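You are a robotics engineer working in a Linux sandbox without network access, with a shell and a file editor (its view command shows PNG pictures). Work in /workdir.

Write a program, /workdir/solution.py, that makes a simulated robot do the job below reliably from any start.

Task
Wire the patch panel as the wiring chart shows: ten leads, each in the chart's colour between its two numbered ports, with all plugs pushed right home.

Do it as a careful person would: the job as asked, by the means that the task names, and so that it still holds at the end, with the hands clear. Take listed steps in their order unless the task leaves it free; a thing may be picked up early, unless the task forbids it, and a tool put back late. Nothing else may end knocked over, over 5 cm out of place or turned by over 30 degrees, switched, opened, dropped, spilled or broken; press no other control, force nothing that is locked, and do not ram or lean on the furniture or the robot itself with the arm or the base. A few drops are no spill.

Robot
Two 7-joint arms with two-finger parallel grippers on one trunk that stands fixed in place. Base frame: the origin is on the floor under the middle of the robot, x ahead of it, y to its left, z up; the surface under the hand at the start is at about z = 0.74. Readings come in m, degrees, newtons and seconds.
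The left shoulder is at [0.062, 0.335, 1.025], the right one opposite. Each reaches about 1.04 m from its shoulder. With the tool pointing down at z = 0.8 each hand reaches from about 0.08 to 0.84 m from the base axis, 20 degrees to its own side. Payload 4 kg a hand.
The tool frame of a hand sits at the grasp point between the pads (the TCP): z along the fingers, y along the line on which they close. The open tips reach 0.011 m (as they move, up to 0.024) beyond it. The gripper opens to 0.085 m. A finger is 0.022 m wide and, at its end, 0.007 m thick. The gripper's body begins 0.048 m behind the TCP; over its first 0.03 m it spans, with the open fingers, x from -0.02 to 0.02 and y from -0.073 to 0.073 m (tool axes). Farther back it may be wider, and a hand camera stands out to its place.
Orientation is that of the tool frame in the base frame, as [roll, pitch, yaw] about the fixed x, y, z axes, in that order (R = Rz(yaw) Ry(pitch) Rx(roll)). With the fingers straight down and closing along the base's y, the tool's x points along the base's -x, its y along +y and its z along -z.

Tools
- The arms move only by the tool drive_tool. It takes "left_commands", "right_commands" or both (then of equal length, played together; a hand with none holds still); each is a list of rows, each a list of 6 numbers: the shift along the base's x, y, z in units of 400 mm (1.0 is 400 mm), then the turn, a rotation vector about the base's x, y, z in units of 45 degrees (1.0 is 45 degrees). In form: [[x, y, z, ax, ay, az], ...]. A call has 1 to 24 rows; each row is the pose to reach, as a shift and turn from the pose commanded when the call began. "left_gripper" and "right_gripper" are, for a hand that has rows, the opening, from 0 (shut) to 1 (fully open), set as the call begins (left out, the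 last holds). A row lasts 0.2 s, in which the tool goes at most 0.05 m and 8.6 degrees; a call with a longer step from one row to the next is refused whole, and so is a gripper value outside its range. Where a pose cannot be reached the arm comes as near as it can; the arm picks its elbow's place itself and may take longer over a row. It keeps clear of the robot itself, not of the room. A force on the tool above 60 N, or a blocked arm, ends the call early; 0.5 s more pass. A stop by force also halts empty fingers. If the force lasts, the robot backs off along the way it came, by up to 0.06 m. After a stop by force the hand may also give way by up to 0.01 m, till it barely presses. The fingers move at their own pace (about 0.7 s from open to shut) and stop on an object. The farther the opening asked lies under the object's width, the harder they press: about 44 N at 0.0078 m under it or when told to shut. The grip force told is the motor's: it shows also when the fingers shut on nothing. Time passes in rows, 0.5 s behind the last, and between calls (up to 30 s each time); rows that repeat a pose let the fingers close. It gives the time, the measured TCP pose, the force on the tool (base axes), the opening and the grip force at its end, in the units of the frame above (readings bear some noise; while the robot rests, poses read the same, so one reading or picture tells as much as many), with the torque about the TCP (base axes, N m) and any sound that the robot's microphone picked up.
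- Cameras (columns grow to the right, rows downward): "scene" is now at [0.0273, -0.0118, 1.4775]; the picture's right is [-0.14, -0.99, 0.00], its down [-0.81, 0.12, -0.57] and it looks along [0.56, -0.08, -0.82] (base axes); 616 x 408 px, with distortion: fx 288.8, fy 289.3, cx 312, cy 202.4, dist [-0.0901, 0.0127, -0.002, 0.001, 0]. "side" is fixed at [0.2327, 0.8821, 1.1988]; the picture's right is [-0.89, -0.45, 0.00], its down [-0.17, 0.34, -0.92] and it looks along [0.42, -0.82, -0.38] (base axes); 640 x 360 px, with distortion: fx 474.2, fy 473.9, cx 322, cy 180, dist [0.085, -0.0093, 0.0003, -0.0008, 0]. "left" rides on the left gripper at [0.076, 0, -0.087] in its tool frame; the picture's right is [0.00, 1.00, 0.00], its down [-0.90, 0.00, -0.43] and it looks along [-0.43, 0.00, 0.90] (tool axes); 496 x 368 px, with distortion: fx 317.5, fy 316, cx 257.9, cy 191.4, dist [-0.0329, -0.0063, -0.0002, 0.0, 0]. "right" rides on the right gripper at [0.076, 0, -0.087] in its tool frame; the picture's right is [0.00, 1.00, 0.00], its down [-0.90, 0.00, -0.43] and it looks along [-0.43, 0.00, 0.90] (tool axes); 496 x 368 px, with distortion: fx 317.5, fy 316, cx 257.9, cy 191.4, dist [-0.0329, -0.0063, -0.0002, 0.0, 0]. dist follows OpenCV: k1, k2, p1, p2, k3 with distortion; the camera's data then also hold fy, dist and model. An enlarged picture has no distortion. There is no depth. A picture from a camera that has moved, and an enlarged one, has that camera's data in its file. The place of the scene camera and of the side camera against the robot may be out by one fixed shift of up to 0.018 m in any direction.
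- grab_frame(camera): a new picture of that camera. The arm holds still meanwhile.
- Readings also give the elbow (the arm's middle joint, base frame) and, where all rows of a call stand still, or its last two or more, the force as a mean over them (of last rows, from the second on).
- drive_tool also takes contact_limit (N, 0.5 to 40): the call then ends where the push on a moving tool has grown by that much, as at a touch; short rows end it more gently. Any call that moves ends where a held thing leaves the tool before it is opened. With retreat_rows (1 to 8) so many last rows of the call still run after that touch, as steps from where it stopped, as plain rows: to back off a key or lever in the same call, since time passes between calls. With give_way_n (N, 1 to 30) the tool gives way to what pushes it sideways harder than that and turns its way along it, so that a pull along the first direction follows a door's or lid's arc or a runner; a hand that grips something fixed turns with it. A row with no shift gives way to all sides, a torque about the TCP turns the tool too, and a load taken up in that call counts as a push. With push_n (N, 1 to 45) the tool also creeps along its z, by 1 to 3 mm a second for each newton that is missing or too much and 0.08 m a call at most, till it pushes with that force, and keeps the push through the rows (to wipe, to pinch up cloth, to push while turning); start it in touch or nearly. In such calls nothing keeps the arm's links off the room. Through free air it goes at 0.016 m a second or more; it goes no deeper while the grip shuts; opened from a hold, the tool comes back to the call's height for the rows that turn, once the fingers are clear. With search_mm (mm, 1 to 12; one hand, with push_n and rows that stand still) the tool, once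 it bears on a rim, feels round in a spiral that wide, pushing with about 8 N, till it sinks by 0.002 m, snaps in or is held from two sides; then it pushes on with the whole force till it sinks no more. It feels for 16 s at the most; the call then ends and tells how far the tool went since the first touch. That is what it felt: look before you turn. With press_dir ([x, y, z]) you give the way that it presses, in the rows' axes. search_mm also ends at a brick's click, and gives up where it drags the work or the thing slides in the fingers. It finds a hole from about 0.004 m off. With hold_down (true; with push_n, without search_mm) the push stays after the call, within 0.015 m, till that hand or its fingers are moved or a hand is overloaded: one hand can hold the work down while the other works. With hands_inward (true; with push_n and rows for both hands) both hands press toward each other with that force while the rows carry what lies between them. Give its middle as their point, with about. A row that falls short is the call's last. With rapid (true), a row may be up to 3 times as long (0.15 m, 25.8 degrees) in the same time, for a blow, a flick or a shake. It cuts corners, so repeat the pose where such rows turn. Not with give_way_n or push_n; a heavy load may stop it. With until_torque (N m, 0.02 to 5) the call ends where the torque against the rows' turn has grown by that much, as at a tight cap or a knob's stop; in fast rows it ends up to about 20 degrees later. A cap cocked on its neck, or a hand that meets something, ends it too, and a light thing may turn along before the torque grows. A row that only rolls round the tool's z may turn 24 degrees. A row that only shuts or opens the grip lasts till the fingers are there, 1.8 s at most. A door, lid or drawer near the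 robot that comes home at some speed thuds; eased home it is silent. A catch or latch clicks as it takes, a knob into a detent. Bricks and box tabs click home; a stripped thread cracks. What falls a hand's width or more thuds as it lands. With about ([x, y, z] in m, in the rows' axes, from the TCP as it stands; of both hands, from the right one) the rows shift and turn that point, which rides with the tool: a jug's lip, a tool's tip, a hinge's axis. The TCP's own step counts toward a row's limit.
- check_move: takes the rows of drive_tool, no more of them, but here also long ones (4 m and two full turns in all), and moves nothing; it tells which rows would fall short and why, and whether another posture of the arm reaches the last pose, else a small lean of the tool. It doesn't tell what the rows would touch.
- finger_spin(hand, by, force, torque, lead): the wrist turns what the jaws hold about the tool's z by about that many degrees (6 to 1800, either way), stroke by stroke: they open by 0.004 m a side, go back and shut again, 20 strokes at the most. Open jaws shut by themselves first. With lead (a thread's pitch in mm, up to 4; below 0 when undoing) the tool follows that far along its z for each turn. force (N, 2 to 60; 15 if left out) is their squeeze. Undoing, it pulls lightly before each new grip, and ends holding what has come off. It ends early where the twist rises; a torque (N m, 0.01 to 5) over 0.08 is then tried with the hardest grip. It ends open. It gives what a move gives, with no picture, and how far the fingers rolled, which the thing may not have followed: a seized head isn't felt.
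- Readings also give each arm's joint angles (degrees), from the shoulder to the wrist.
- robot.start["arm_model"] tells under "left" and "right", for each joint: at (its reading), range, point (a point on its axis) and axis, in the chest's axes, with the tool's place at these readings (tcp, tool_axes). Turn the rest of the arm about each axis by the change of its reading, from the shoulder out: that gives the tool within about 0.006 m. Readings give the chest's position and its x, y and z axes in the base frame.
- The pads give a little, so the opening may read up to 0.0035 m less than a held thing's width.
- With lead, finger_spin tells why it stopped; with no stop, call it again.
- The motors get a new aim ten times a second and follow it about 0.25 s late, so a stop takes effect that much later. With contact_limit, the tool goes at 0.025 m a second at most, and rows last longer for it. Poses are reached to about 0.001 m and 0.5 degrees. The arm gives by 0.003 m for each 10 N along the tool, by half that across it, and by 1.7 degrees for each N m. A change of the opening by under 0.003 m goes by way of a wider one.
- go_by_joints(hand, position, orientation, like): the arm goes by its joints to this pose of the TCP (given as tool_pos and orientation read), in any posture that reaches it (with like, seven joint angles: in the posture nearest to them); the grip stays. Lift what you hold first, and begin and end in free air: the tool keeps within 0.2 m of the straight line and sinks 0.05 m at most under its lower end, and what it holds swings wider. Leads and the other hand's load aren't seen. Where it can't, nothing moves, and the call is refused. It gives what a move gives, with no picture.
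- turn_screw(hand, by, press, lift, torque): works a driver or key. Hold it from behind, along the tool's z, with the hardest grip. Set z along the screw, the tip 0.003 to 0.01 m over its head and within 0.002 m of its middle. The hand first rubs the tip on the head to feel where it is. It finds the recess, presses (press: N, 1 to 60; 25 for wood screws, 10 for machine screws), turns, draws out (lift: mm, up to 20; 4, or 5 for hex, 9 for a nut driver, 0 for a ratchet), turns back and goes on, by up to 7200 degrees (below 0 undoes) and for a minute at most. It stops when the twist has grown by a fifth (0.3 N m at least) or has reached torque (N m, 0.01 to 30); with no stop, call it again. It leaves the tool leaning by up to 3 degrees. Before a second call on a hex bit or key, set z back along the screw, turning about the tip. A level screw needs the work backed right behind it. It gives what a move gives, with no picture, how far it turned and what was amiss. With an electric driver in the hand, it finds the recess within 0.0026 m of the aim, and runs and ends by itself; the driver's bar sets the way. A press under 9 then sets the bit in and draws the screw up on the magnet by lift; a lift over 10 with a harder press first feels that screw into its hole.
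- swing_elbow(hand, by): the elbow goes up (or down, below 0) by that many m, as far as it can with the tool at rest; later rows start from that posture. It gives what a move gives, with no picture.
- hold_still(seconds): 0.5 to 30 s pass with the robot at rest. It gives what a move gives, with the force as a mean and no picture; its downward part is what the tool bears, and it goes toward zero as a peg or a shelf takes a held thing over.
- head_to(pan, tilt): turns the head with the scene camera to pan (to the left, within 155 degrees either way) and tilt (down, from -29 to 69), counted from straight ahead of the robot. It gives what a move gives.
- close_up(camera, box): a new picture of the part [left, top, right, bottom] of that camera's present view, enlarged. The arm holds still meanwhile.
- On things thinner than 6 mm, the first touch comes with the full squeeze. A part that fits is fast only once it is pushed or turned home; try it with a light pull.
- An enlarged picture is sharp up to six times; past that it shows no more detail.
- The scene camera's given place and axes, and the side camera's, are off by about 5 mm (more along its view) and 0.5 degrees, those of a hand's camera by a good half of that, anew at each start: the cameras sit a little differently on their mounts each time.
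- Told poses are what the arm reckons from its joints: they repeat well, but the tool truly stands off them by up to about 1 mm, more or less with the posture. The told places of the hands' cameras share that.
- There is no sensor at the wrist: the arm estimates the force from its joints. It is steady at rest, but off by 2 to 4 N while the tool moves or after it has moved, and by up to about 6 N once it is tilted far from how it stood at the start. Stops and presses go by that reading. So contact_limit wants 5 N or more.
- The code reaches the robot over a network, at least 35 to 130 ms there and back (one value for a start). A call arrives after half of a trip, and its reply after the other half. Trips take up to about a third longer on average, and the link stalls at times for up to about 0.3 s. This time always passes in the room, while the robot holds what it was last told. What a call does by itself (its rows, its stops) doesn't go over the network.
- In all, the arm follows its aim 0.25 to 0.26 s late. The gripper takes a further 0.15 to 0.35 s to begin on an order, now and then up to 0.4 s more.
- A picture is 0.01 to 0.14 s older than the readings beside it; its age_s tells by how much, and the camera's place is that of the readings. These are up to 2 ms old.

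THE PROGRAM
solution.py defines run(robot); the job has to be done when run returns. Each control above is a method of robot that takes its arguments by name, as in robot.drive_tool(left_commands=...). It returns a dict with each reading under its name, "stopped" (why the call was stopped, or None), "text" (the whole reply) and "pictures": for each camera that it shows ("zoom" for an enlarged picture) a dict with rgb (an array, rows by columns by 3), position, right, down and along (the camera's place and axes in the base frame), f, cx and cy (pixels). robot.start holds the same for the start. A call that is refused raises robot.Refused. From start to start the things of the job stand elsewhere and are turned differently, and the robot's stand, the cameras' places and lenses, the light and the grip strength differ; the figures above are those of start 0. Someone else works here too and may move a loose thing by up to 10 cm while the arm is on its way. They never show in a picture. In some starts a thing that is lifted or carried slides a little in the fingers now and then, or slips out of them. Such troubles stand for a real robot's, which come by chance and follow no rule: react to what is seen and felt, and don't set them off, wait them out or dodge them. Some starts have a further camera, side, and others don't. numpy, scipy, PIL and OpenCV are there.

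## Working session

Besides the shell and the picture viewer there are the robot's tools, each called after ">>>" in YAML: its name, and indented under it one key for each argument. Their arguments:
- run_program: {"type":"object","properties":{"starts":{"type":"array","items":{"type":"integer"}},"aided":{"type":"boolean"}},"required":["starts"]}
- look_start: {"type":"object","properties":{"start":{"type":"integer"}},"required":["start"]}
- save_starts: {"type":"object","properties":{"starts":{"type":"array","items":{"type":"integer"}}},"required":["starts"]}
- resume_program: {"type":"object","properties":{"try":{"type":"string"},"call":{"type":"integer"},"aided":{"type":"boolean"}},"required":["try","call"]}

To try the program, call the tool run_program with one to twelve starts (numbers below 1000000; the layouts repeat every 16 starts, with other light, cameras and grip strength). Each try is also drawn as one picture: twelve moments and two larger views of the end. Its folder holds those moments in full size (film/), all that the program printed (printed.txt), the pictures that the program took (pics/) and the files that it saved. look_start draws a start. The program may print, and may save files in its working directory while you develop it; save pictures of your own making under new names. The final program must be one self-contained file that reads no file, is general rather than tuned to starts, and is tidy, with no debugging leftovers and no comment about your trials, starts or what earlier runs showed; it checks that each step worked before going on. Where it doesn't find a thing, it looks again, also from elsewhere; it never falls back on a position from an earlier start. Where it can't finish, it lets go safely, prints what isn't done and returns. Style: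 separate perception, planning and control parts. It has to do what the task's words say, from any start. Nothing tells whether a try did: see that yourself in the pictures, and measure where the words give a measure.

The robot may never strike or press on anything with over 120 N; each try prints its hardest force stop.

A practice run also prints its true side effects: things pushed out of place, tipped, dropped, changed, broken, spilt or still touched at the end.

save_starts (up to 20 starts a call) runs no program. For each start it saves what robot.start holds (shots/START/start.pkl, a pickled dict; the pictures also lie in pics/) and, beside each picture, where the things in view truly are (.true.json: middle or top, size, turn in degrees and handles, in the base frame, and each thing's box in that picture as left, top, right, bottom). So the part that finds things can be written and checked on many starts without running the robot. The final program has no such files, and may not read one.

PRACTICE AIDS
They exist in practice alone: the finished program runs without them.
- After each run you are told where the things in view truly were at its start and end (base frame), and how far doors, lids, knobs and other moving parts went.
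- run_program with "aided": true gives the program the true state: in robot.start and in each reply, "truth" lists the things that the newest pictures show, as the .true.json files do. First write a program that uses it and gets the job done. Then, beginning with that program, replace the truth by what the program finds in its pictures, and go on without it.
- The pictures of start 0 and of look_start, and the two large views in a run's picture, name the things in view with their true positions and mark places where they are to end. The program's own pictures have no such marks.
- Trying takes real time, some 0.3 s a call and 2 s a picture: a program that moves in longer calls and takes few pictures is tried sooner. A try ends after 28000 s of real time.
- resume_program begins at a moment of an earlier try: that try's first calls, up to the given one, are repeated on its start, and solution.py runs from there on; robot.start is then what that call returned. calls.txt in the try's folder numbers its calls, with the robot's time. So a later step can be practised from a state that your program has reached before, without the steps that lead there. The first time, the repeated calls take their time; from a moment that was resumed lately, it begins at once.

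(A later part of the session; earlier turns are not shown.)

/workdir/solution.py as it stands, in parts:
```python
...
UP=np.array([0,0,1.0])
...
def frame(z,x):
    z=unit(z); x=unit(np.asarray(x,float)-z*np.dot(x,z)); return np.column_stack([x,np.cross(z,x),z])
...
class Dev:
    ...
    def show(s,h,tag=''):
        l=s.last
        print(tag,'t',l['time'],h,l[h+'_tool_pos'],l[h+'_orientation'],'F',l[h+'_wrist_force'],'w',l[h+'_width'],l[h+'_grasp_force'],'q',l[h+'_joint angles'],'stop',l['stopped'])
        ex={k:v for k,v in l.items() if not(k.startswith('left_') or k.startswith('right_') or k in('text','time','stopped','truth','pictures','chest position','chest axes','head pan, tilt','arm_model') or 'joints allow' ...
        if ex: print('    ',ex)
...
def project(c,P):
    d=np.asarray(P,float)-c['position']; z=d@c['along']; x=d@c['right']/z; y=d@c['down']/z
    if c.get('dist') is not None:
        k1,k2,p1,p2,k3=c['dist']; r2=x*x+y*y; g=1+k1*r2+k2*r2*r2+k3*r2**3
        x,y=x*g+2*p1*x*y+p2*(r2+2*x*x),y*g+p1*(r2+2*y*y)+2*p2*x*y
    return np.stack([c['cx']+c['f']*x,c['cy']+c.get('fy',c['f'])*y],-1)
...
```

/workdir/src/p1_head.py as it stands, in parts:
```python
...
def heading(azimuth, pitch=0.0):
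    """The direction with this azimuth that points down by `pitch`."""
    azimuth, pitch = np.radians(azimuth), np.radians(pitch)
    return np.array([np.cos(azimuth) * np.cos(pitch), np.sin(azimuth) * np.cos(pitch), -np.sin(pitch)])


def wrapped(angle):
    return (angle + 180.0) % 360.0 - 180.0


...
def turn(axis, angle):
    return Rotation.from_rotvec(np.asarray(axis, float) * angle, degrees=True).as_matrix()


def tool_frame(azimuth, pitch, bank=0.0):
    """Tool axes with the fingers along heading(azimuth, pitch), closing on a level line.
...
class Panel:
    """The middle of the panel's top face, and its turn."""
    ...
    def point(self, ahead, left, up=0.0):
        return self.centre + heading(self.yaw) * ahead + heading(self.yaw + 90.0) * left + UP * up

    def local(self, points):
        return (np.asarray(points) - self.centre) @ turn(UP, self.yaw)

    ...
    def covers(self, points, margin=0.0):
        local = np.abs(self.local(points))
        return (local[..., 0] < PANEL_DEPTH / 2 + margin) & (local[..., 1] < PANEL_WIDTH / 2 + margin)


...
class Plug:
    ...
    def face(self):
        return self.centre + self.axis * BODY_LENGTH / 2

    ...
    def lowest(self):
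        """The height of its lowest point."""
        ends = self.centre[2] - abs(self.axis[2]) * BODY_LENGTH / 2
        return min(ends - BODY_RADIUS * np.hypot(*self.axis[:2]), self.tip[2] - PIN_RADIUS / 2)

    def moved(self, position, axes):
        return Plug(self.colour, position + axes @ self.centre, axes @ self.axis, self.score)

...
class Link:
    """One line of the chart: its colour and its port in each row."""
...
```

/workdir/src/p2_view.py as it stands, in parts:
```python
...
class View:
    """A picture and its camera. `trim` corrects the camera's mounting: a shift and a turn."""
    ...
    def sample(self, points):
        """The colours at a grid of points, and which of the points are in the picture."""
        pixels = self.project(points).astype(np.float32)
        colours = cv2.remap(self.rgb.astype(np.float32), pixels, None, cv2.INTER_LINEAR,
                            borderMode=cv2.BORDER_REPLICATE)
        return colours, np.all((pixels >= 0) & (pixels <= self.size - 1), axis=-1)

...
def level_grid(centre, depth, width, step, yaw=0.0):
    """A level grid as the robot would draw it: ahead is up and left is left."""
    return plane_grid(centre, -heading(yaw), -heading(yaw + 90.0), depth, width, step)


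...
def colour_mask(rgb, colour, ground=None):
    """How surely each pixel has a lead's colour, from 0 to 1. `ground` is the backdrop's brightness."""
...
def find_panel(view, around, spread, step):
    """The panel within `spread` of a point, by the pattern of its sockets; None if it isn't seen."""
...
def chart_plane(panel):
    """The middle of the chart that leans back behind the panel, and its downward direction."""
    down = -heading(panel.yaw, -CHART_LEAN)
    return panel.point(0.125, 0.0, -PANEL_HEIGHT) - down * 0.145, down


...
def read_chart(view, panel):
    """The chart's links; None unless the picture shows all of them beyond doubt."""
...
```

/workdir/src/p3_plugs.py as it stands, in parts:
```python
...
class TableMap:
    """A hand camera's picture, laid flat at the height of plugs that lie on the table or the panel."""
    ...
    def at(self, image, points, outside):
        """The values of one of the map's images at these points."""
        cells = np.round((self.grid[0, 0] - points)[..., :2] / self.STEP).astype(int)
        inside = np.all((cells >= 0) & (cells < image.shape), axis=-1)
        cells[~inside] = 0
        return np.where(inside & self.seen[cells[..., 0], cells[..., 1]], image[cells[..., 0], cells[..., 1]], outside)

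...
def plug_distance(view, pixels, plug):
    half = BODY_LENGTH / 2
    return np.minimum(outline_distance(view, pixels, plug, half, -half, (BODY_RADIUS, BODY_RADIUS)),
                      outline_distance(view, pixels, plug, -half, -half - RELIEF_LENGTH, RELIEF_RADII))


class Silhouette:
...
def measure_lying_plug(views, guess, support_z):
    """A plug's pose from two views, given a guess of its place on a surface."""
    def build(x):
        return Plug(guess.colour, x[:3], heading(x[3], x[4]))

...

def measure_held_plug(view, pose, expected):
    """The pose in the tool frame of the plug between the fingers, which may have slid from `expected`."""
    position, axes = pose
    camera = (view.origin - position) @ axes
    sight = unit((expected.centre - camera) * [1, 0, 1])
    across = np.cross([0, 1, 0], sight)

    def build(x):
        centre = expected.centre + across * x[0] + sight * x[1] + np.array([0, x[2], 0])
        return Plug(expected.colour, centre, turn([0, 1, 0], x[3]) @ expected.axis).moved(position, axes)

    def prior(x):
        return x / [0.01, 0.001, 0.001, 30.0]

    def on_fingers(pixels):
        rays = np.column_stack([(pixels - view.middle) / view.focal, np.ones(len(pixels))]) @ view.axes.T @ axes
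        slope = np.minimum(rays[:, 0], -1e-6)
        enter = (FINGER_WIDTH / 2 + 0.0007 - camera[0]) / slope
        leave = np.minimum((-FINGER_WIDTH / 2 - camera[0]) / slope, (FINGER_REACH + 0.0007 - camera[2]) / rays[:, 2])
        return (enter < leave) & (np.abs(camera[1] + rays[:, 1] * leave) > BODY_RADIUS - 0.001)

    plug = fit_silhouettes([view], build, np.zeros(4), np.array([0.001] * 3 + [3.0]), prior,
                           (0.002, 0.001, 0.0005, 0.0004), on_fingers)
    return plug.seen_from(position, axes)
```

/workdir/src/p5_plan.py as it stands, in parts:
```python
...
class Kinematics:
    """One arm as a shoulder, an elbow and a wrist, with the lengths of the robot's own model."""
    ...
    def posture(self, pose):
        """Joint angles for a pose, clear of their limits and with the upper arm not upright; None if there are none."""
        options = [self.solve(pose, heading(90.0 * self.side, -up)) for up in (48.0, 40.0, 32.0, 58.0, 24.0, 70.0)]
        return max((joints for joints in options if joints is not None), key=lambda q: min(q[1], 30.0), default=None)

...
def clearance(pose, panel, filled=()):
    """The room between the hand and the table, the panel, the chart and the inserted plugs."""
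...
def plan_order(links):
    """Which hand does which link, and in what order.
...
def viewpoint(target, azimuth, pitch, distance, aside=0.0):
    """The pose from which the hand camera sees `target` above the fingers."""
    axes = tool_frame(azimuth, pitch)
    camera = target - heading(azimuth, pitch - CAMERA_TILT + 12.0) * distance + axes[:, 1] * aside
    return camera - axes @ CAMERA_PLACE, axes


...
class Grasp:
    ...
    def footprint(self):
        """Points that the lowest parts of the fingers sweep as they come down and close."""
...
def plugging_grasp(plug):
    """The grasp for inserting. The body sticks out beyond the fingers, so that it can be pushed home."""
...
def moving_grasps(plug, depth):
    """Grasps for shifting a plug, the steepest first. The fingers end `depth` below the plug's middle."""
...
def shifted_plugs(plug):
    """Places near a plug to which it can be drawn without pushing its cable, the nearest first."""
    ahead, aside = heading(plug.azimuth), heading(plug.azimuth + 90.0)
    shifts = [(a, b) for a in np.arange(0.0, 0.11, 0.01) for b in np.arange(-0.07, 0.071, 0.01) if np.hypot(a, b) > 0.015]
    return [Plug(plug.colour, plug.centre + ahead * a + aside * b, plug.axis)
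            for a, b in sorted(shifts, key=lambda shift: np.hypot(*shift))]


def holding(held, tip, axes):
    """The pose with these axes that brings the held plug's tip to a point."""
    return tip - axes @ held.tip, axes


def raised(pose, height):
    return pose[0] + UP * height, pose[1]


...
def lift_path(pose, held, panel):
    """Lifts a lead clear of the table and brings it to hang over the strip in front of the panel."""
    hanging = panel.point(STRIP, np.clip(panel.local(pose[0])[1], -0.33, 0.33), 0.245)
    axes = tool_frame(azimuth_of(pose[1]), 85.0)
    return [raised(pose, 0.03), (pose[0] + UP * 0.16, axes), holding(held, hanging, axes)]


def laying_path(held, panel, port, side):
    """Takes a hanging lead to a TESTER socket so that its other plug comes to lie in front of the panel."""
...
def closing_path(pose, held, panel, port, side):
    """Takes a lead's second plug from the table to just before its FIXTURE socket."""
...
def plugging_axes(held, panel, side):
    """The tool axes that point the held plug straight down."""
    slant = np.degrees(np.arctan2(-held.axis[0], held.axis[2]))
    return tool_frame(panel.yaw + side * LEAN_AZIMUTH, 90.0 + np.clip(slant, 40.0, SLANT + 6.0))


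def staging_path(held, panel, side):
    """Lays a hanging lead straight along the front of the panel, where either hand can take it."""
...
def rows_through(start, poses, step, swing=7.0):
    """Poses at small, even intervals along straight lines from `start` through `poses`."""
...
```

```bash
cd /workdir; cat > src/p7_control.py <<'E'
# ======================================================================================
# Control
# ======================================================================================

class Setback(Exception):
    """A step has not worked."""


class Arm:
    """One arm with its gripper and its camera."""

    def __init__(self, robot, hand):
        self.robot, self.hand, self.side = robot, hand, SIDES[hand]
        self.kinematics = Kinematics(robot.start, hand)
        self.reading = robot.start
        self.lens = View(robot.start["pictures"][hand])
        self.trim = np.zeros(6)
        self.panel = None

    def read(self, name):
        return self.reading[f"{self.hand}_{name}"]

    @property
    def pose(self):
        return np.array(self.read("tool_pos")), Rotation.from_euler("xyz", self.read("orientation"), degrees=True).as_matrix()

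    def reaches(self, *poses):
        return all(self.kinematics.posture(pose) is not None for pose in poses)

    def drive(self, poses, opening=None, **options):
        """One call of the robot's drive through these poses."""
        position, axes = self.pose
        rows = [[*(place - position) / 0.4, *Rotation.from_matrix(goal @ axes.T).as_rotvec(degrees=True) / 45.0]
                for place, goal in poses]
        options[f"{self.hand}_commands"] = np.array(rows).tolist()
        if opening is not None:
            options[f"{self.hand}_gripper"] = opening / FULL_OPENING
        self.reading = self.robot.drive_tool(**options)

    def move(self, *poses, opening=None, step=0.03, rest=1):
        """Moves through free air along straight lines."""
        rows = rows_through(self.pose, list(poses), step) + [poses[-1]] * rest
        for first in range(0, len(rows), 24):
            self.drive(rows[first:first + 24], opening)
            if self.reading["stopped"]:
                raise Setback(f"the {self.hand} arm was stopped: {self.reading['stopped']}")
            if np.linalg.norm(self.pose[0] - rows[first:first + 24][-1][0]) > 0.012:
                raise Setback(f"the {self.hand} arm fell short of its aim")

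    def travel(self, pose):
        """Moves by the joints, high above the work, into a posture with room to move on."""
        joints = self.kinematics.posture(pose)
        like = {} if joints is None else {"like": joints.tolist()}
        self.reading = self.robot.go_by_joints(
            hand=self.hand, position=pose[0].tolist(),
            orientation=Rotation.from_matrix(pose[1]).as_euler("xyz", degrees=True).tolist(), **like)
        if self.reading["stopped"]:
            raise Setback(f"the {self.hand} arm was stopped: {self.reading['stopped']}")

    def rise(self, height):
        if self.pose[0][2] < height - 0.005:
            self.move(raised(self.pose, height - self.pose[0][2]), rest=0)

    def go(self, pose, opening=None):
        """Goes up, across and down to a pose."""
        height = TABLE_Z + PANEL_HEIGHT + 0.125
        self.rise(height)
        self.travel(raised(pose, max(0.0, height - pose[0][2])))
        self.move(pose, opening=opening)

    def feel(self, pose, limit):
        """Moves slowly towards a pose until something resists; True if it did."""
        self.drive(rows_through(self.pose, [pose], 0.004)[:24], contact_limit=limit)
        return bool(self.reading["stopped"])

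    def set_fingers(self, opening):
        self.drive([self.pose], opening)

    def holds_plug(self):
        return abs(self.read("width") - 2 * BODY_RADIUS) < 0.0015 and self.read("grasp_force") > 10.0

    def look(self, target=None, zoom=1.0):
        """A picture from the hand's camera, enlarged round a point if one is given."""
        if target is None:
            return View(self.robot.grab_frame(camera=self.hand)["pictures"][self.hand], self.trim)
        position, axes = self.pose
        x, y, z = (target - position - axes @ CAMERA_PLACE) @ axes @ turn([0, 1, 0], -CAMERA_TILT)
        pixel = self.lens.middle + self.lens.focal * [y / z, -x / z]
        return View(close_up(self.robot, self.hand, pixel, self.lens.size, zoom), self.trim)


def close_up(robot, camera, pixel, size, zoom):
    half = size / zoom / 2
    middle = np.clip(pixel, half, size - half)
    return robot.close_up(camera=camera, box=[*(middle - half).tolist(), *(middle + half).tolist()])["pictures"]["zoom"]


class Job:
    """The wiring, step by step."""

    # Where a loose plug is looked for: ahead of and outward from the panel's middle, and the camera's height.
    ZONES = {"side": (-0.09, 0.36, 0.40), "front": (-0.13, 0.06, 0.34), "panel": (-0.03, 0.0, 0.36)}

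    def __init__(self, robot):
        self.robot = robot
        self.arms = {hand: Arm(robot, hand) for hand in SIDES}
        self.links = []
        self.filled = {}
        self.awkward = []

    def other(self, arm):
        return next(other for other in self.arms.values() if other is not arm)

    # ---- getting to know the bench --------------------------------------------------

    def park(self, arm):
        arm.go((np.array([0.40, 0.5 * arm.side, 1.08]), tool_frame(180.0, 115.0)))

    def survey(self):
        """Finds the panel and reads the chart with the head's camera."""
        panel = None
        for pan, tilt in ((5.0, 50.0), (0.0, 42.0), (18.0, 52.0), (-15.0, 52.0), (5.0, 60.0)):
            self.robot.head_to(pan=pan, tilt=tilt)
            scene = View(self.robot.grab_frame(camera="scene")["pictures"]["scene"])
            panel = find_panel(scene, (0.56, 0.05), (0.22, 0.35), 0.002)
            for zoom in (2.5, 2.0) if panel else ():
                picture = close_up(self.robot, "scene", scene.project(chart_plane(panel)[0]), scene.size, zoom)
                self.links = read_chart(View(picture), panel) or []
                if self.links:
                    return panel
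        raise Setback("the chart could not be read" if panel else "the panel was not found")

    def calibrate(self, arm, rough):
        """Measures the panel and the hand camera's mounting from three sides."""
        for distance in (0.33, 0.37, 0.30):
            arm.go(viewpoint(rough.point(0.0, 0.02 * arm.side), rough.yaw + 180.0, 115.0, distance))
            first = arm.look()
            panel = find_panel(first, rough.centre, (0.06, 0.06), 0.0015)
            if panel is None:
                continue
            pictures = [first.picture]
            panel, trim, _ = calibrate(pictures, panel, np.zeros(6))
            for left, pitch in ((0.09, 105.0), (0.13, 150.0)):
                pose = panel.point(-0.015, left * arm.side, 0.085), tool_frame(panel.yaw + 95.0 * arm.side, pitch)
                arm.go(pose) if len(pictures) == 1 else arm.move(pose)
                pictures.append(arm.look().picture)
            for _ in range(2):
                panel, trim, counts = calibrate(pictures, panel, trim)
            if min(counts) >= 6:
                arm.panel, arm.trim = panel, trim
                return
        raise Setback(f"the {arm.hand} camera did not see the sockets")

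    # ---- finding plugs --------------------------------------------------------------

    def usable(self, arm, *poses):
        return arm.reaches(*poses) and all(clearance(pose, arm.panel, self.filled) > 0.0 for pose in poses)

    def views_of(self, arm, target, azimuth, distance, asides, pitches):
        """The first set of viewpoints for a target that the arm can take."""
        for further in (0.0, 0.04, 0.08):
            for pitch in pitches:
                poses = [viewpoint(target, azimuth, pitch, distance + further, aside) for aside in asides]
                if self.usable(arm, *poses):
                    return poses
        raise Setback(f"the {arm.hand} arm cannot look at that place")

    def overlook(self, arm, ahead, left, distance, on_panel=False):
        """A map of the table round a place given relative to the panel."""
        target = arm.panel.point(ahead, left, -PANEL_HEIGHT)
        pose, = self.views_of(arm, target, arm.panel.yaw + 180.0, distance, [0.0], (105.0, 95.0, 85.0, 75.0))
        arm.go(pose, PICK_OPENING)
        return TableMap(arm.look(), arm.panel, target, (distance * 1.1, distance * 1.4), on_panel)

    def inspect(self, arm, guess):
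        """Measures a plug from close by; returns it with the last view, or None if it is no plug."""
        azimuth = guess.azimuth + (0.0 if abs(wrapped(guess.azimuth - 180.0)) < 110.0 else 180.0)
        poses = self.views_of(arm, guess.centre, azimuth, 0.19, (0.03, -0.03), (90.0, 80.0, 100.0, 70.0, 112.0, 125.0))
        arm.go(poses[0])
        first = arm.look(guess.centre, 2.0)
        on_panel = bool(arm.panel.covers(guess.centre))
        plugs = TableMap(first, arm.panel, guess.centre, (0.16, 0.16), on_panel).plugs(guess.colour)
        if not plugs:
            return None
        guess = min(plugs, key=lambda plug: np.linalg.norm(plug.centre - guess.centre) - 0.01 * plug.axis @ guess.axis)
        arm.move(poses[1])
        second = arm.look(guess.centre, 2.5)
        plug = measure_lying_plug([first, second], guess, arm.panel.centre[2] if on_panel else arm.panel.table_z)
        return (plug, (first, second)) if plug.score > 0.55 and abs(plug.pitch) < 65.0 else None

    def find_loose_plug(self, arm, colour, zone):
        """Looks in `zone`, then everywhere else. Returns the arm that found a plug, the plug, its views and a map."""
        other = self.other(arm)
        places = [(arm, zone)] + [place for place in ((arm, "side"), (arm, "front"), (other, "side"), (other, "front"),
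                                                     (arm, "panel")) if place != (arm, zone)]
        for looker, name in places + places:
            self.stand_aside(self.other(looker))
            ahead, outward, distance = self.ZONES[name]
            table = self.overlook(looker, ahead, outward * looker.side, distance, name == "panel")
            for guess in sorted(table.plugs(colour), key=lambda plug: self.awkwardness(plug, table))[:3]:
                found = self.inspect(looker, guess)
                if found:
                    return looker, *found, table
        raise Setback(f"no loose {colour} lead was found")

    def awkwardness(self, plug, table):
        failures = sum(np.linalg.norm(plug.centre - place) < 0.03 for place in self.awkward)
        crowding = table.at(table.clutter, plugging_grasp(plug).footprint(), 0.0).mean()
        return 0.4 * failures + 0.3 * plug.axis[0] + crowding - plug.score

    def stand_aside(self, arm):
        """Keeps an idle arm on its own side, out of the other's way."""
        if arm.panel.local(arm.pose[0])[1] * arm.side < 0.3 or arm.pose[0][2] < arm.panel.centre[2] + 0.1:
            ahead, outward, distance = self.ZONES["side"]
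            target = arm.panel.point(ahead, outward * arm.side, -PANEL_HEIGHT)
            arm.go(self.views_of(arm, target, arm.panel.yaw + 180.0, distance, [0.0], (105.0, 95.0, 85.0, 75.0))[0])

    # ---- handling plugs -------------------------------------------------------------

    def grip(self, arm, grasp):
        """Closes the fingers on a plug; returns where it is in the tool frame."""
        self.awkward.append(grasp.plug.centre)
        arm.move(raised(grasp.pose, 0.04), raised(grasp.pose, 0.013), opening=PICK_OPENING)
        if arm.feel(grasp.pose, 9.0) and arm.pose[0][2] > grasp.pose[0][2] + 0.0012:
            raise Setback("something lies under the fingers")
        arm.set_fingers(0.0)
        if not arm.holds_plug():
            raise Setback("the fingers did not close on the plug alone")
        return grasp.held

    def put_down(self, arm, pose):
        arm.move(raised(pose, 0.008))
        arm.feel(pose, 8.0)
        arm.set_fingers(PICK_OPENING)
        arm.move(raised(arm.pose, 0.05), rest=0)

    def free_place(self, arm, plug, grasp, table):
        """The pose that puts a gripped plug where it can be taken for inserting; None if there is none nearby."""
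        for place in shifted_plugs(plug):
            goal, pose = plugging_grasp(place), (grasp.pose[0] + place.centre - plug.centre, grasp.pose[1])
            patch = level_grid(place.centre, 0.06, 0.058, 0.002, place.azimuth).reshape(-1, 3)
            offsets = patch - plug.centre
            own = (np.abs(offsets @ heading(plug.azimuth + 90.0)) < 0.009) & (offsets @ plug.axis < 0.03)
            if (table.at(table.surface, patch, False).all() and table.at(table.clutter, patch[~own], 1.0).max() < 0.4
                    and self.usable(arm, goal.pose, pose)):
                return pose
        return None

    def take_lead(self, arm, colour):
        """Grips a loose lead of this colour by one plug, first moving it if it lies badly or out of reach."""
        zone = "side"
        for _ in range(8):
            holder, plug, views, table = self.find_loose_plug(arm, colour, zone)
            grasp = plugging_grasp(plug)
            crowded = obstructed(views, grasp)
            tries = sum(np.linalg.norm(plug.centre - place) < 0.01 for place in self.awkward)
            direct = not crowded and tries < 2 and self.usable(holder, grasp.pose, raised(grasp.pose, 0.04))
            if holder is arm and direct:
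                return self.grip(arm, grasp)
            if not direct:
                depth = 0.0017 + 0.0007 * (tries % 3) if crowded or tries else 0.0045
                grasp = next((move for move in moving_grasps(plug, depth) if self.usable(holder, move.pose)), None)
                if grasp is None:
                    self.awkward.append(plug.centre)
                    continue
            nearby = self.free_place(arm, plug, grasp, table) if holder is arm and tries < 3 else None
            held = self.grip(holder, grasp)
            if nearby is not None:
                arm.move(raised(grasp.pose, 0.02), raised(nearby, 0.02), step=0.015, rest=0)
                self.put_down(arm, nearby)
            else:
                self.stage(holder, held)
                zone = "front"
        raise Setback(f"the {colour} lead could not be taken")

    def stage(self, arm, held):
        """Lays the held lead out in front of the panel."""
        arm.move(*lift_path(arm.pose, held, arm.panel), rest=0)
        path = staging_path(held, arm.panel, arm.side)
        arm.travel(path[0])
        arm.move(path[0], rest=4)
        arm.move(*path[1:-1], step=0.02, rest=0)
        self.put_down(arm, raised(path[-1], -0.003))

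    def take_second_plug(self, arm, link):
        """Grips the plug that lies in front of the panel once the lead's TESTER end is in."""
        left = arm.panel.local(arm.panel.socket(TESTER, link.ports[TESTER]))[1] + 0.02 * arm.side
        for distance in (0.22, 0.32):
            table = self.overlook(arm, -0.14, left, distance)
            home = arm.panel.socket(TESTER, link.ports[TESTER])
            for guess in table.plugs(link.colour):
                found = np.linalg.norm(guess.centre - home) < CABLE_LENGTH + 0.05 and self.inspect(arm, guess)
                if found:
                    grasp = plugging_grasp(found[0])
                    if not self.usable(arm, grasp.pose):
                        raise Setback("the second plug lies badly")
                    return self.grip(arm, grasp)
        raise Setback("the second plug was not found")

    def insert(self, arm, held, row, port):
        """Puts the held plug into a socket, pushes it home and lets go."""
        socket = arm.panel.socket(row, port)
        beside = socket + heading(arm.panel.yaw) * (0.5 - row) * 0.032 + UP * 0.016
        for _ in range(3):
            arm.move(holding(held, beside, plugging_axes(held, arm.panel, arm.side)))
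            if not arm.holds_plug():
                raise Setback("the plug has left the fingers")
            held = measure_held_plug(arm.look(held.moved(*arm.pose).centre, 4.0), arm.pose, held)
            axes = plugging_axes(held, arm.panel, arm.side)
            arm.move(holding(held, socket + UP * 0.008, axes), holding(held, socket + UP * 0.004, axes))
            if arm.feel(holding(held, socket - UP * 0.007, axes), 9.0):
                arm.drive([arm.pose] * 2, push_n=15.0, search_mm=4.0, press_dir=[0.0, 0.0, -1.0])
            snapped = "snap" in str(arm.reading.get("heard"))
            if held.moved(*arm.pose).tip[2] < socket[2] - 0.004:
                break
            arm.move(raised(arm.pose, 0.012), rest=0)
        else:
            raise Setback("the pin did not find the socket")
        arm.feel(raised(arm.pose, -0.025), 26.0)
        snapped |= "snap" in str(arm.reading.get("heard"))
        proud = held.moved(*arm.pose).face[2] - socket[2]
        note("pushed", row, port, snapped, round(proud * 1000, 1), arm.reading["stopped"])
        arm.set_fingers(RELEASE_OPENING)
        position, axes = arm.pose
        arm.move((position - axes[:, 2] * 0.05 + UP * 0.015, axes))
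        arm.look(socket + UP * 0.015, 3.0)
        self.filled[row, port] = held.colour
        arm.move((position - axes[:, 2] * 0.09 + UP * 0.06, axes), rest=0)

    def let_go(self, arm):
        arm.set_fingers(PICK_OPENING)
        arm.move(raised(arm.pose, 0.05), rest=0)

    def wire(self, arm, link):
        fixture, tester = link.ports
        for _ in range(3):
            try:
                if (TESTER, tester) not in self.filled:
                    held = self.take_lead(arm, link.colour)
                    self.stand_aside(self.other(arm))
                    arm.move(*lift_path(arm.pose, held, arm.panel), rest=0)
                    path = laying_path(held, arm.panel, tester, arm.side)
                    arm.travel(path[0])
                    arm.move(*path[:3], rest=3)
                    arm.move(*path[3:], step=0.02, rest=0)
                    self.insert(arm, held, TESTER, tester)
                held = self.take_second_plug(arm, link)
                arm.move(*closing_path(arm.pose, held, arm.panel, fixture, arm.side), step=0.02, rest=0)
                self.insert(arm, held, FIXTURE, fixture)
                return
            except (Setback, self.robot.Refused) as trouble:
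                print(f"{link}: {trouble}")
                for each in self.arms.values():
                    if each.pose[0][2] < each.panel.centre[2] + 0.1 or each.read("width") < 0.02:
                        self.let_go(each)

    def prepare(self):
        for arm in self.arms.values():
            arm.rise(1.08)
            self.park(arm)
        rough = self.survey()
        for arm in self.arms.values():
            self.calibrate(arm, rough)
            self.stand_aside(arm)

    def run(self):
        if not self.links:
            self.prepare()
        for hand, link in plan_order(self.links):
            if (FIXTURE, link.ports[FIXTURE]) not in self.filled:
                self.wire(self.arms[hand], link)
        for arm in self.arms.values():
            self.park(arm)


def run(robot):
    Job(robot).run()
E
python3 - <<'E'
s=open('/workdir/src/p3_plugs.py').read()
s=s.replace('''def measure_held_plug(''','''def obstructed(views, grasp):
    """Whether a cable or another plug lies where the fingers would come down."""
    points = grasp.footprint()
    blocked = np.ones(len(points), bool)
    for view in views:
        rgb = view.sample(points[None])[0]
        ground = np.percentile(view.rgb.max(-1), 70)
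        clutter = np.max([colour_mask(rgb, colour, ground)[0] for colour in COLOURS], axis=0) > 0.6
        blocked &= clutter & (plug_distance(view, view.project(points), grasp.plug) > 0.0015)
    return blocked.sum() > 4


def measure_held_plug(''')
open('/workdir/src/p3_plugs.py','w').write(s)
E
cat > dev/wrap.py <<'E'


# ---------------- development wrapper (never part of the final file) ----------------
import os, pickle, json, time as _time, glob as _glob
np.set_printoptions(precision=4, suppress=True, linewidth=200)
_cfg = json.load(open('/workdir/dev/cfg.json'))
_log = open('log.txt', 'a', buffering=1)
_st = dict(n=0, t=0.0, pic=0, truth=None)
def note(*a): print(f"[{_st['n']} {_st['t']:.0f}s]", *a, file=_log)
_print = print
def print(*a, **k):
    _print(*a, **k)
    if 'file' not in k: note('PRINT', *a)
class _Proxy:
    def __init__(s, r): s._r = r; s.start = r.start; s.Refused = r.Refused
    def __getattr__(s, name):
        f = getattr(s._r, name)
        def call(**k):
            try: r = f(**k)
            except s.Refused as e:
                note('REFUSED', name, str(e)[:300]); raise
            _st['n'] += 1; _st['t'] = r.get('time', _st['t'])
            if r.get('truth'): _st['truth'] = r['truth']
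            ex = {a: b for a, b in r.items() if not (a.startswith(('left_', 'right_')) or a in ('text', 'time', 'truth', 'pictures', 'chest position', 'chest axes', 'head pan, tilt') or 'joints allow' in a or b is None)}
            h = k.get('hand') or ('left' if 'left_commands' in k else 'right' if 'right_commands' in k else None)
            if h:
                opt = {a: b for a, b in k.items() if a in ('contact_limit', 'search_mm', 'push_n', h + '_gripper')}
                note('  .', name[:5], h[0], r[h + '_tool_pos'], 'F', r[h + '_wrist_force'], 'w', r[h + '_width'], 'q', np.round(r[h + '_joint angles']).astype(int).tolist(), opt or '', ex or '')
            for p in (r.get('pictures') or {}).values(): p['n'] = _st['n']
            return r
        return call
def _pack(v):
    if isinstance(v, View):
        p = {k: x for k, x in v.picture.items() if k != 'rgb'}; p['png'] = cv2.imencode('.png', v.rgb)[1]
        return ('VIEW', p, v.origin, v.axes)
    if isinstance(v, (Plug, Panel, Grasp)): return (type(v).__name__, {k: _pack(x) for k, x in v.__dict__.items()})
    if isinstance(v, (list, tuple)): return [_pack(x) for x in v]
    return v
def _spy(name, show):
    f = globals()[name]
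    def g(*a):
        t = _time.process_time(); r = f(*a)
        pickle.dump(dict(args=_pack(a), out=_pack(r), truth=_st['truth']), open(f"{_st['n']:04d}_{name}.pkl", 'wb'))
        note(name, show(r, *a), f'cpu {_time.process_time() - t:.1f}'); return r
    globals()[name] = g
def _truth(p):
    c = [np.array(t['centre']) for t in _st['truth'] or [] if t['name'] == p.colour + ' plug']
    c = [x for x in c if np.linalg.norm(x - p.centre) < 0.015]
    return f'truth-est {((c[0] + 0) - p.centre) * 1000}' if c else ''
def _held(r, view, pose, e):
    n = np.cross([0, 1, 0], e.axis); d = (r.tip - e.tip) * 1000
    return f'{r.colour} score {r.score:.2f} dtip ax {d @ e.axis:.1f} n {d @ n:.1f} y {d[1]:.1f} rot {np.degrees(np.arcsin(r.axis @ n)):.1f} ' + _truth(r.moved(*pose))
_spy('measure_lying_plug', lambda r, *a: f'{r.colour} {r.centre} az {r.azimuth:.0f} pitch {r.pitch:.0f} low {(r.lowest() - a[2]) * 1000:.1f} score {r.score:.2f} ' + _truth(r))
_spy('measure_held_plug', _held)
for _n in ('measure_seated_plug',):
    if _n in globals(): _spy(_n, lambda r, v, e: f'{r.colour} d {(r.centre - e.centre) * 1000} score {r.score:.2f}')
_ob = obstructed
def obstructed(v, g):
    r = _ob(v, g); note('obstructed', r); return r
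_tm = TableMap.plugs
def _plugs(s, c):
    r = _tm(s, c); note('plugs', c, [(p.centre[:2].round(3).tolist(), round(p.azimuth), round(p.score, 2)) for p in r]); return r
TableMap.plugs = _plugs
_wire = Job.wire
class _Done(BaseException): pass
def _wire2(s, arm, link):
    st = dict(links=[(l.colour, l.ports) for l in s.links], filled=s.filled, awkward=s.awkward, n=_st['n'],
              extra={k: v for k, v in s.__dict__.items() if k in ('head',)},
              arms={h: dict(k=a.kinematics.__dict__, lens=a.lens.picture, trim=a.trim, panel=(a.panel.centre, a.panel.yaw)) for h, a in s.arms.items()})
    pickle.dump(st, open(f"ck_{_st['n']:04d}.pkl", 'wb'))
    note('=== WIRE', arm.hand, link, 'checkpoint', _st['n'])
    if _st.get('count', 0) >= _cfg.get('links', 99): raise _Done()
    _st['count'] = _st.get('count', 0) + 1
    _wire(s, arm, link)
    if _cfg.get('scene'):
        sc = View(s.robot.grab_frame(camera='scene')['pictures']['scene'])
        close_up(s.robot, 'scene', sc.project(arm.panel.point(-0.02, 0, 0.02)), sc.size, 3.0)
Job.wire = _wire2
_cal = Job.calibrate
def _cal2(s, arm, rough):
    _cal(s, arm, rough); note('calibrated', arm.hand, arm.panel, arm.trim * 1000)
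Job.calibrate = _cal2
def run(robot):
    robot = _Proxy(robot)
    if _cfg.get('resume'):
        st = pickle.load(open(_cfg['resume'], 'rb')); _st['n'] = st['n']
        job = Job.__new__(Job); job.robot = robot; job.links = [Link(*l) for l in st['links']]; job.filled = st['filled']; job.awkward = st['awkward']; job.arms = {}
        job.__dict__.update(st.get('extra', {}))
        for h, d in st['arms'].items():
            a = Arm.__new__(Arm); a.robot, a.hand, a.side, a.reading = robot, h, SIDES[h], robot.start
            a.kinematics = Kinematics.__new__(Kinematics); a.kinematics.__dict__.update(d['k'])
            a.lens, a.trim, a.panel = View(d['lens']), d['trim'], Panel(*d['panel']); job.arms[h] = a
        if 'left_tool_pos' not in robot.start:
            r = robot.hold_still(seconds=0.5)
            for a in job.arms.values(): a.reading = r
    else:
        job = Job(robot)
    try: job.run()
    except _Done: pass
    _print('end', _st['t'], 'calls', _st['n'], 'filled', len(job.filled))
E
cat > dev/build.sh <<'E'
#!/bin/bash
# build.sh '<json cfg>'  -> dev build ; build.sh final -> clean build
cd /workdir
if [ "$1" = final ]; then cat src/p[1-8]_*.py | grep -v '^ *note(' > solution.py
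else echo "$1" > dev/cfg.json; cat src/p[1-8]_*.py dev/wrap.py > solution.py; fi
python3 -m py_compile solution.py && wc -l solution.py
E
chmod +x dev/build.sh; dev/build.sh '{"links":3,"scene":1}'
```

```text
1258 solution.py
```

>>> run_program:
  starts: [0,3]
  aided: true

```text
start 0: the program ran to its end; ended at 337 s after 192 calls; force stops 0; side effects: none; picture: runs/011_start0/film.png
truly, at the start (base frame, m): red patch lead middle [0.598, -0.266, 0.743]; red plug middle [0.744, -0.276, 0.746], turned -97.0 degrees; red plug middle [0.454, -0.24, 0.746], turned -97.0 degrees; blue patch lead middle [0.638, 0.359, 0.743]; blue plug middle [0.781, 0.387, 0.746], turned -76.0 degrees; blue plug middle [0.498, 0.316, 0.746], turned -76.0 degrees; yellow patch lead middle [0.577, -0.495, 0.743]; yellow plug middle [0.723, -0.488, 0.746], turned -91.0 degrees; yellow plug middle [0.431, -0.485, 0.746], turned -91.0 degrees; black patch lead middle [0.597, 0.213, 0.743]; black plug middle [0.743, 0.215, 0.746], turned -86.0 degrees; black plug middle [0.452, 0.194, 0.746], turned -86.0 degrees; green patch lead middle [0.542, -0.364, 0.744]; green plug middle [0.662, -0.299, 0.746], turned -47.0 degrees; green plug middle [0.403, -0.351, 0.746], turned -103.0 degrees; red patch lead middle [0.649, 0.433, 0.743]
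truly, at the end (base frame, m): red patch lead middle [0.58, -0.018, 0.852]; red plug middle [0.533, -0.036, 0.797], turned 161.0 degrees; red plug middle [0.623, -0.068, 0.799], turned -18.0 degrees; blue patch lead middle [0.638, 0.359, 0.743]; blue plug middle [0.781, 0.387, 0.746], turned -76.0 degrees; blue plug middle [0.498, 0.316, 0.746], turned -76.0 degrees; yellow patch lead middle [0.577, -0.495, 0.743]; yellow plug middle [0.723, -0.488, 0.746], turned -91.0 degrees; yellow plug middle [0.431, -0.485, 0.746], turned -91.0 degrees; black patch lead middle [0.597, 0.213, 0.743]; black plug middle [0.743, 0.215, 0.746], turned -86.0 degrees; black plug middle [0.452, 0.194, 0.746], turned -86.0 degrees; green patch lead middle [0.541, -0.355, 0.743]; green plug middle [0.4, -0.352, 0.746], turned -101.0 degrees; red patch lead middle [0.649, 0.433, 0.743]; red plug middle [0.794, 0.449, 0.746], turned -80.0 degrees
green lead, TESTER 7 to FIXTURE 6: the left arm fell short of its aim
green lead, TESTER 7 to FIXTURE 6: the second plug was not found
green lead, TESTER 7 to FIXTURE 6: the second plug was not found
end 336.3 calls 192 filled 5

start 3: the program ran to its end; ended at 398 s after 225 calls; force stops 0; side effects: none; picture: runs/011_start3/film.png
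truly, at the start (base frame, m): red patch lead middle [0.518, -0.152, 0.743]; red plug middle [0.662, -0.176, 0.746], turned -102.0 degrees; red plug middle [0.381, -0.104, 0.746], turned -109.0 degrees; blue patch lead middle [0.563, 0.426, 0.743]; blue plug middle [0.708, 0.409, 0.746], turned -93.0 degrees; blue plug middle [0.417, 0.426, 0.746], turned -93.0 degrees; yellow patch lead middle [0.554, -0.352, 0.743]; yellow plug middle [0.7, -0.355, 0.746], turned -94.0 degrees; yellow plug middle [0.409, -0.333, 0.746], turned -94.0 degrees; black patch lead middle [0.584, 0.348, 0.743]; black plug middle [0.729, 0.335, 0.746], turned -92.0 degrees; black plug middle [0.438, 0.34, 0.746], turned -87.0 degrees; green patch lead middle [0.605, -0.278, 0.743]; green plug middle [0.751, -0.264, 0.746], turned -88.0 degrees; green plug middle [0.459, -0.276, 0.746], turned -88.0 degrees; red patch lead middle [0.581, 0.549, 0.743]
truly, at the end (base frame, m): red patch lead middle [0.485, 0.027, 0.809]; red plug middle [0.383, -0.042, 0.75], turned 131.0 degrees; red plug middle [0.573, 0.032, 0.798], turned -1.0 degrees; blue patch lead middle [0.563, 0.426, 0.743]; blue plug middle [0.708, 0.409, 0.746], turned -93.0 degrees; blue plug middle [0.417, 0.426, 0.746], turned -93.0 degrees; yellow patch lead middle [0.554, -0.352, 0.743]; yellow plug middle [0.7, -0.355, 0.746], turned -94.0 degrees; yellow plug middle [0.409, -0.333, 0.746], turned -94.0 degrees; black patch lead middle [0.579, 0.344, 0.743]; black plug middle [0.725, 0.336, 0.746], turned -93.0 degrees; black plug middle [0.433, 0.333, 0.746], turned -90.0 degrees; green patch lead middle [0.605, -0.278, 0.743]; green plug middle [0.751, -0.264, 0.746], turned -88.0 degrees; green plug middle [0.459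, -0.276, 0.746], turned -88.0 degrees; red patch lead middle [0.581, 0.549, 0.743]
green lead, TESTER 7 to FIXTURE 6: the left arm fell short of its aim
green lead, TESTER 7 to FIXTURE 6: the left arm was stopped: stopped in row 12 (left hand): the held thing left the tool; the commanded pose is now the measured one
green lead, TESTER 7 to FIXTURE 6: the left arm was stopped: stopped (left hand): the held thing left the tool; the commanded pose is now the measured one
red lead, TESTER 8 to FIXTURE 7: the right arm fell short of its aim
red lead, TESTER 8 to FIXTURE 7: the right arm was stopped: stopped in row 12 (right hand): the held thing left the tool; the commanded pose is now the measured one
red lead, TESTER 8 to FIXTURE 7: the fingers did not close on the plug alone
black lead, TESTER 9 to FIXTURE 8: the right arm fell short of its aim
black lead, TESTER 9 to FIXTURE 8: the right arm was stopped: stopped (right hand): the held thing left the tool; the commanded pose is now the measured one
black lead, TESTER 9 to FIXTURE 8: the right arm was stopped: stopped in row 12 (right hand): the held thing left the tool; the commanded pose is now the measured one
end 397.8 calls 225 filled 0
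```

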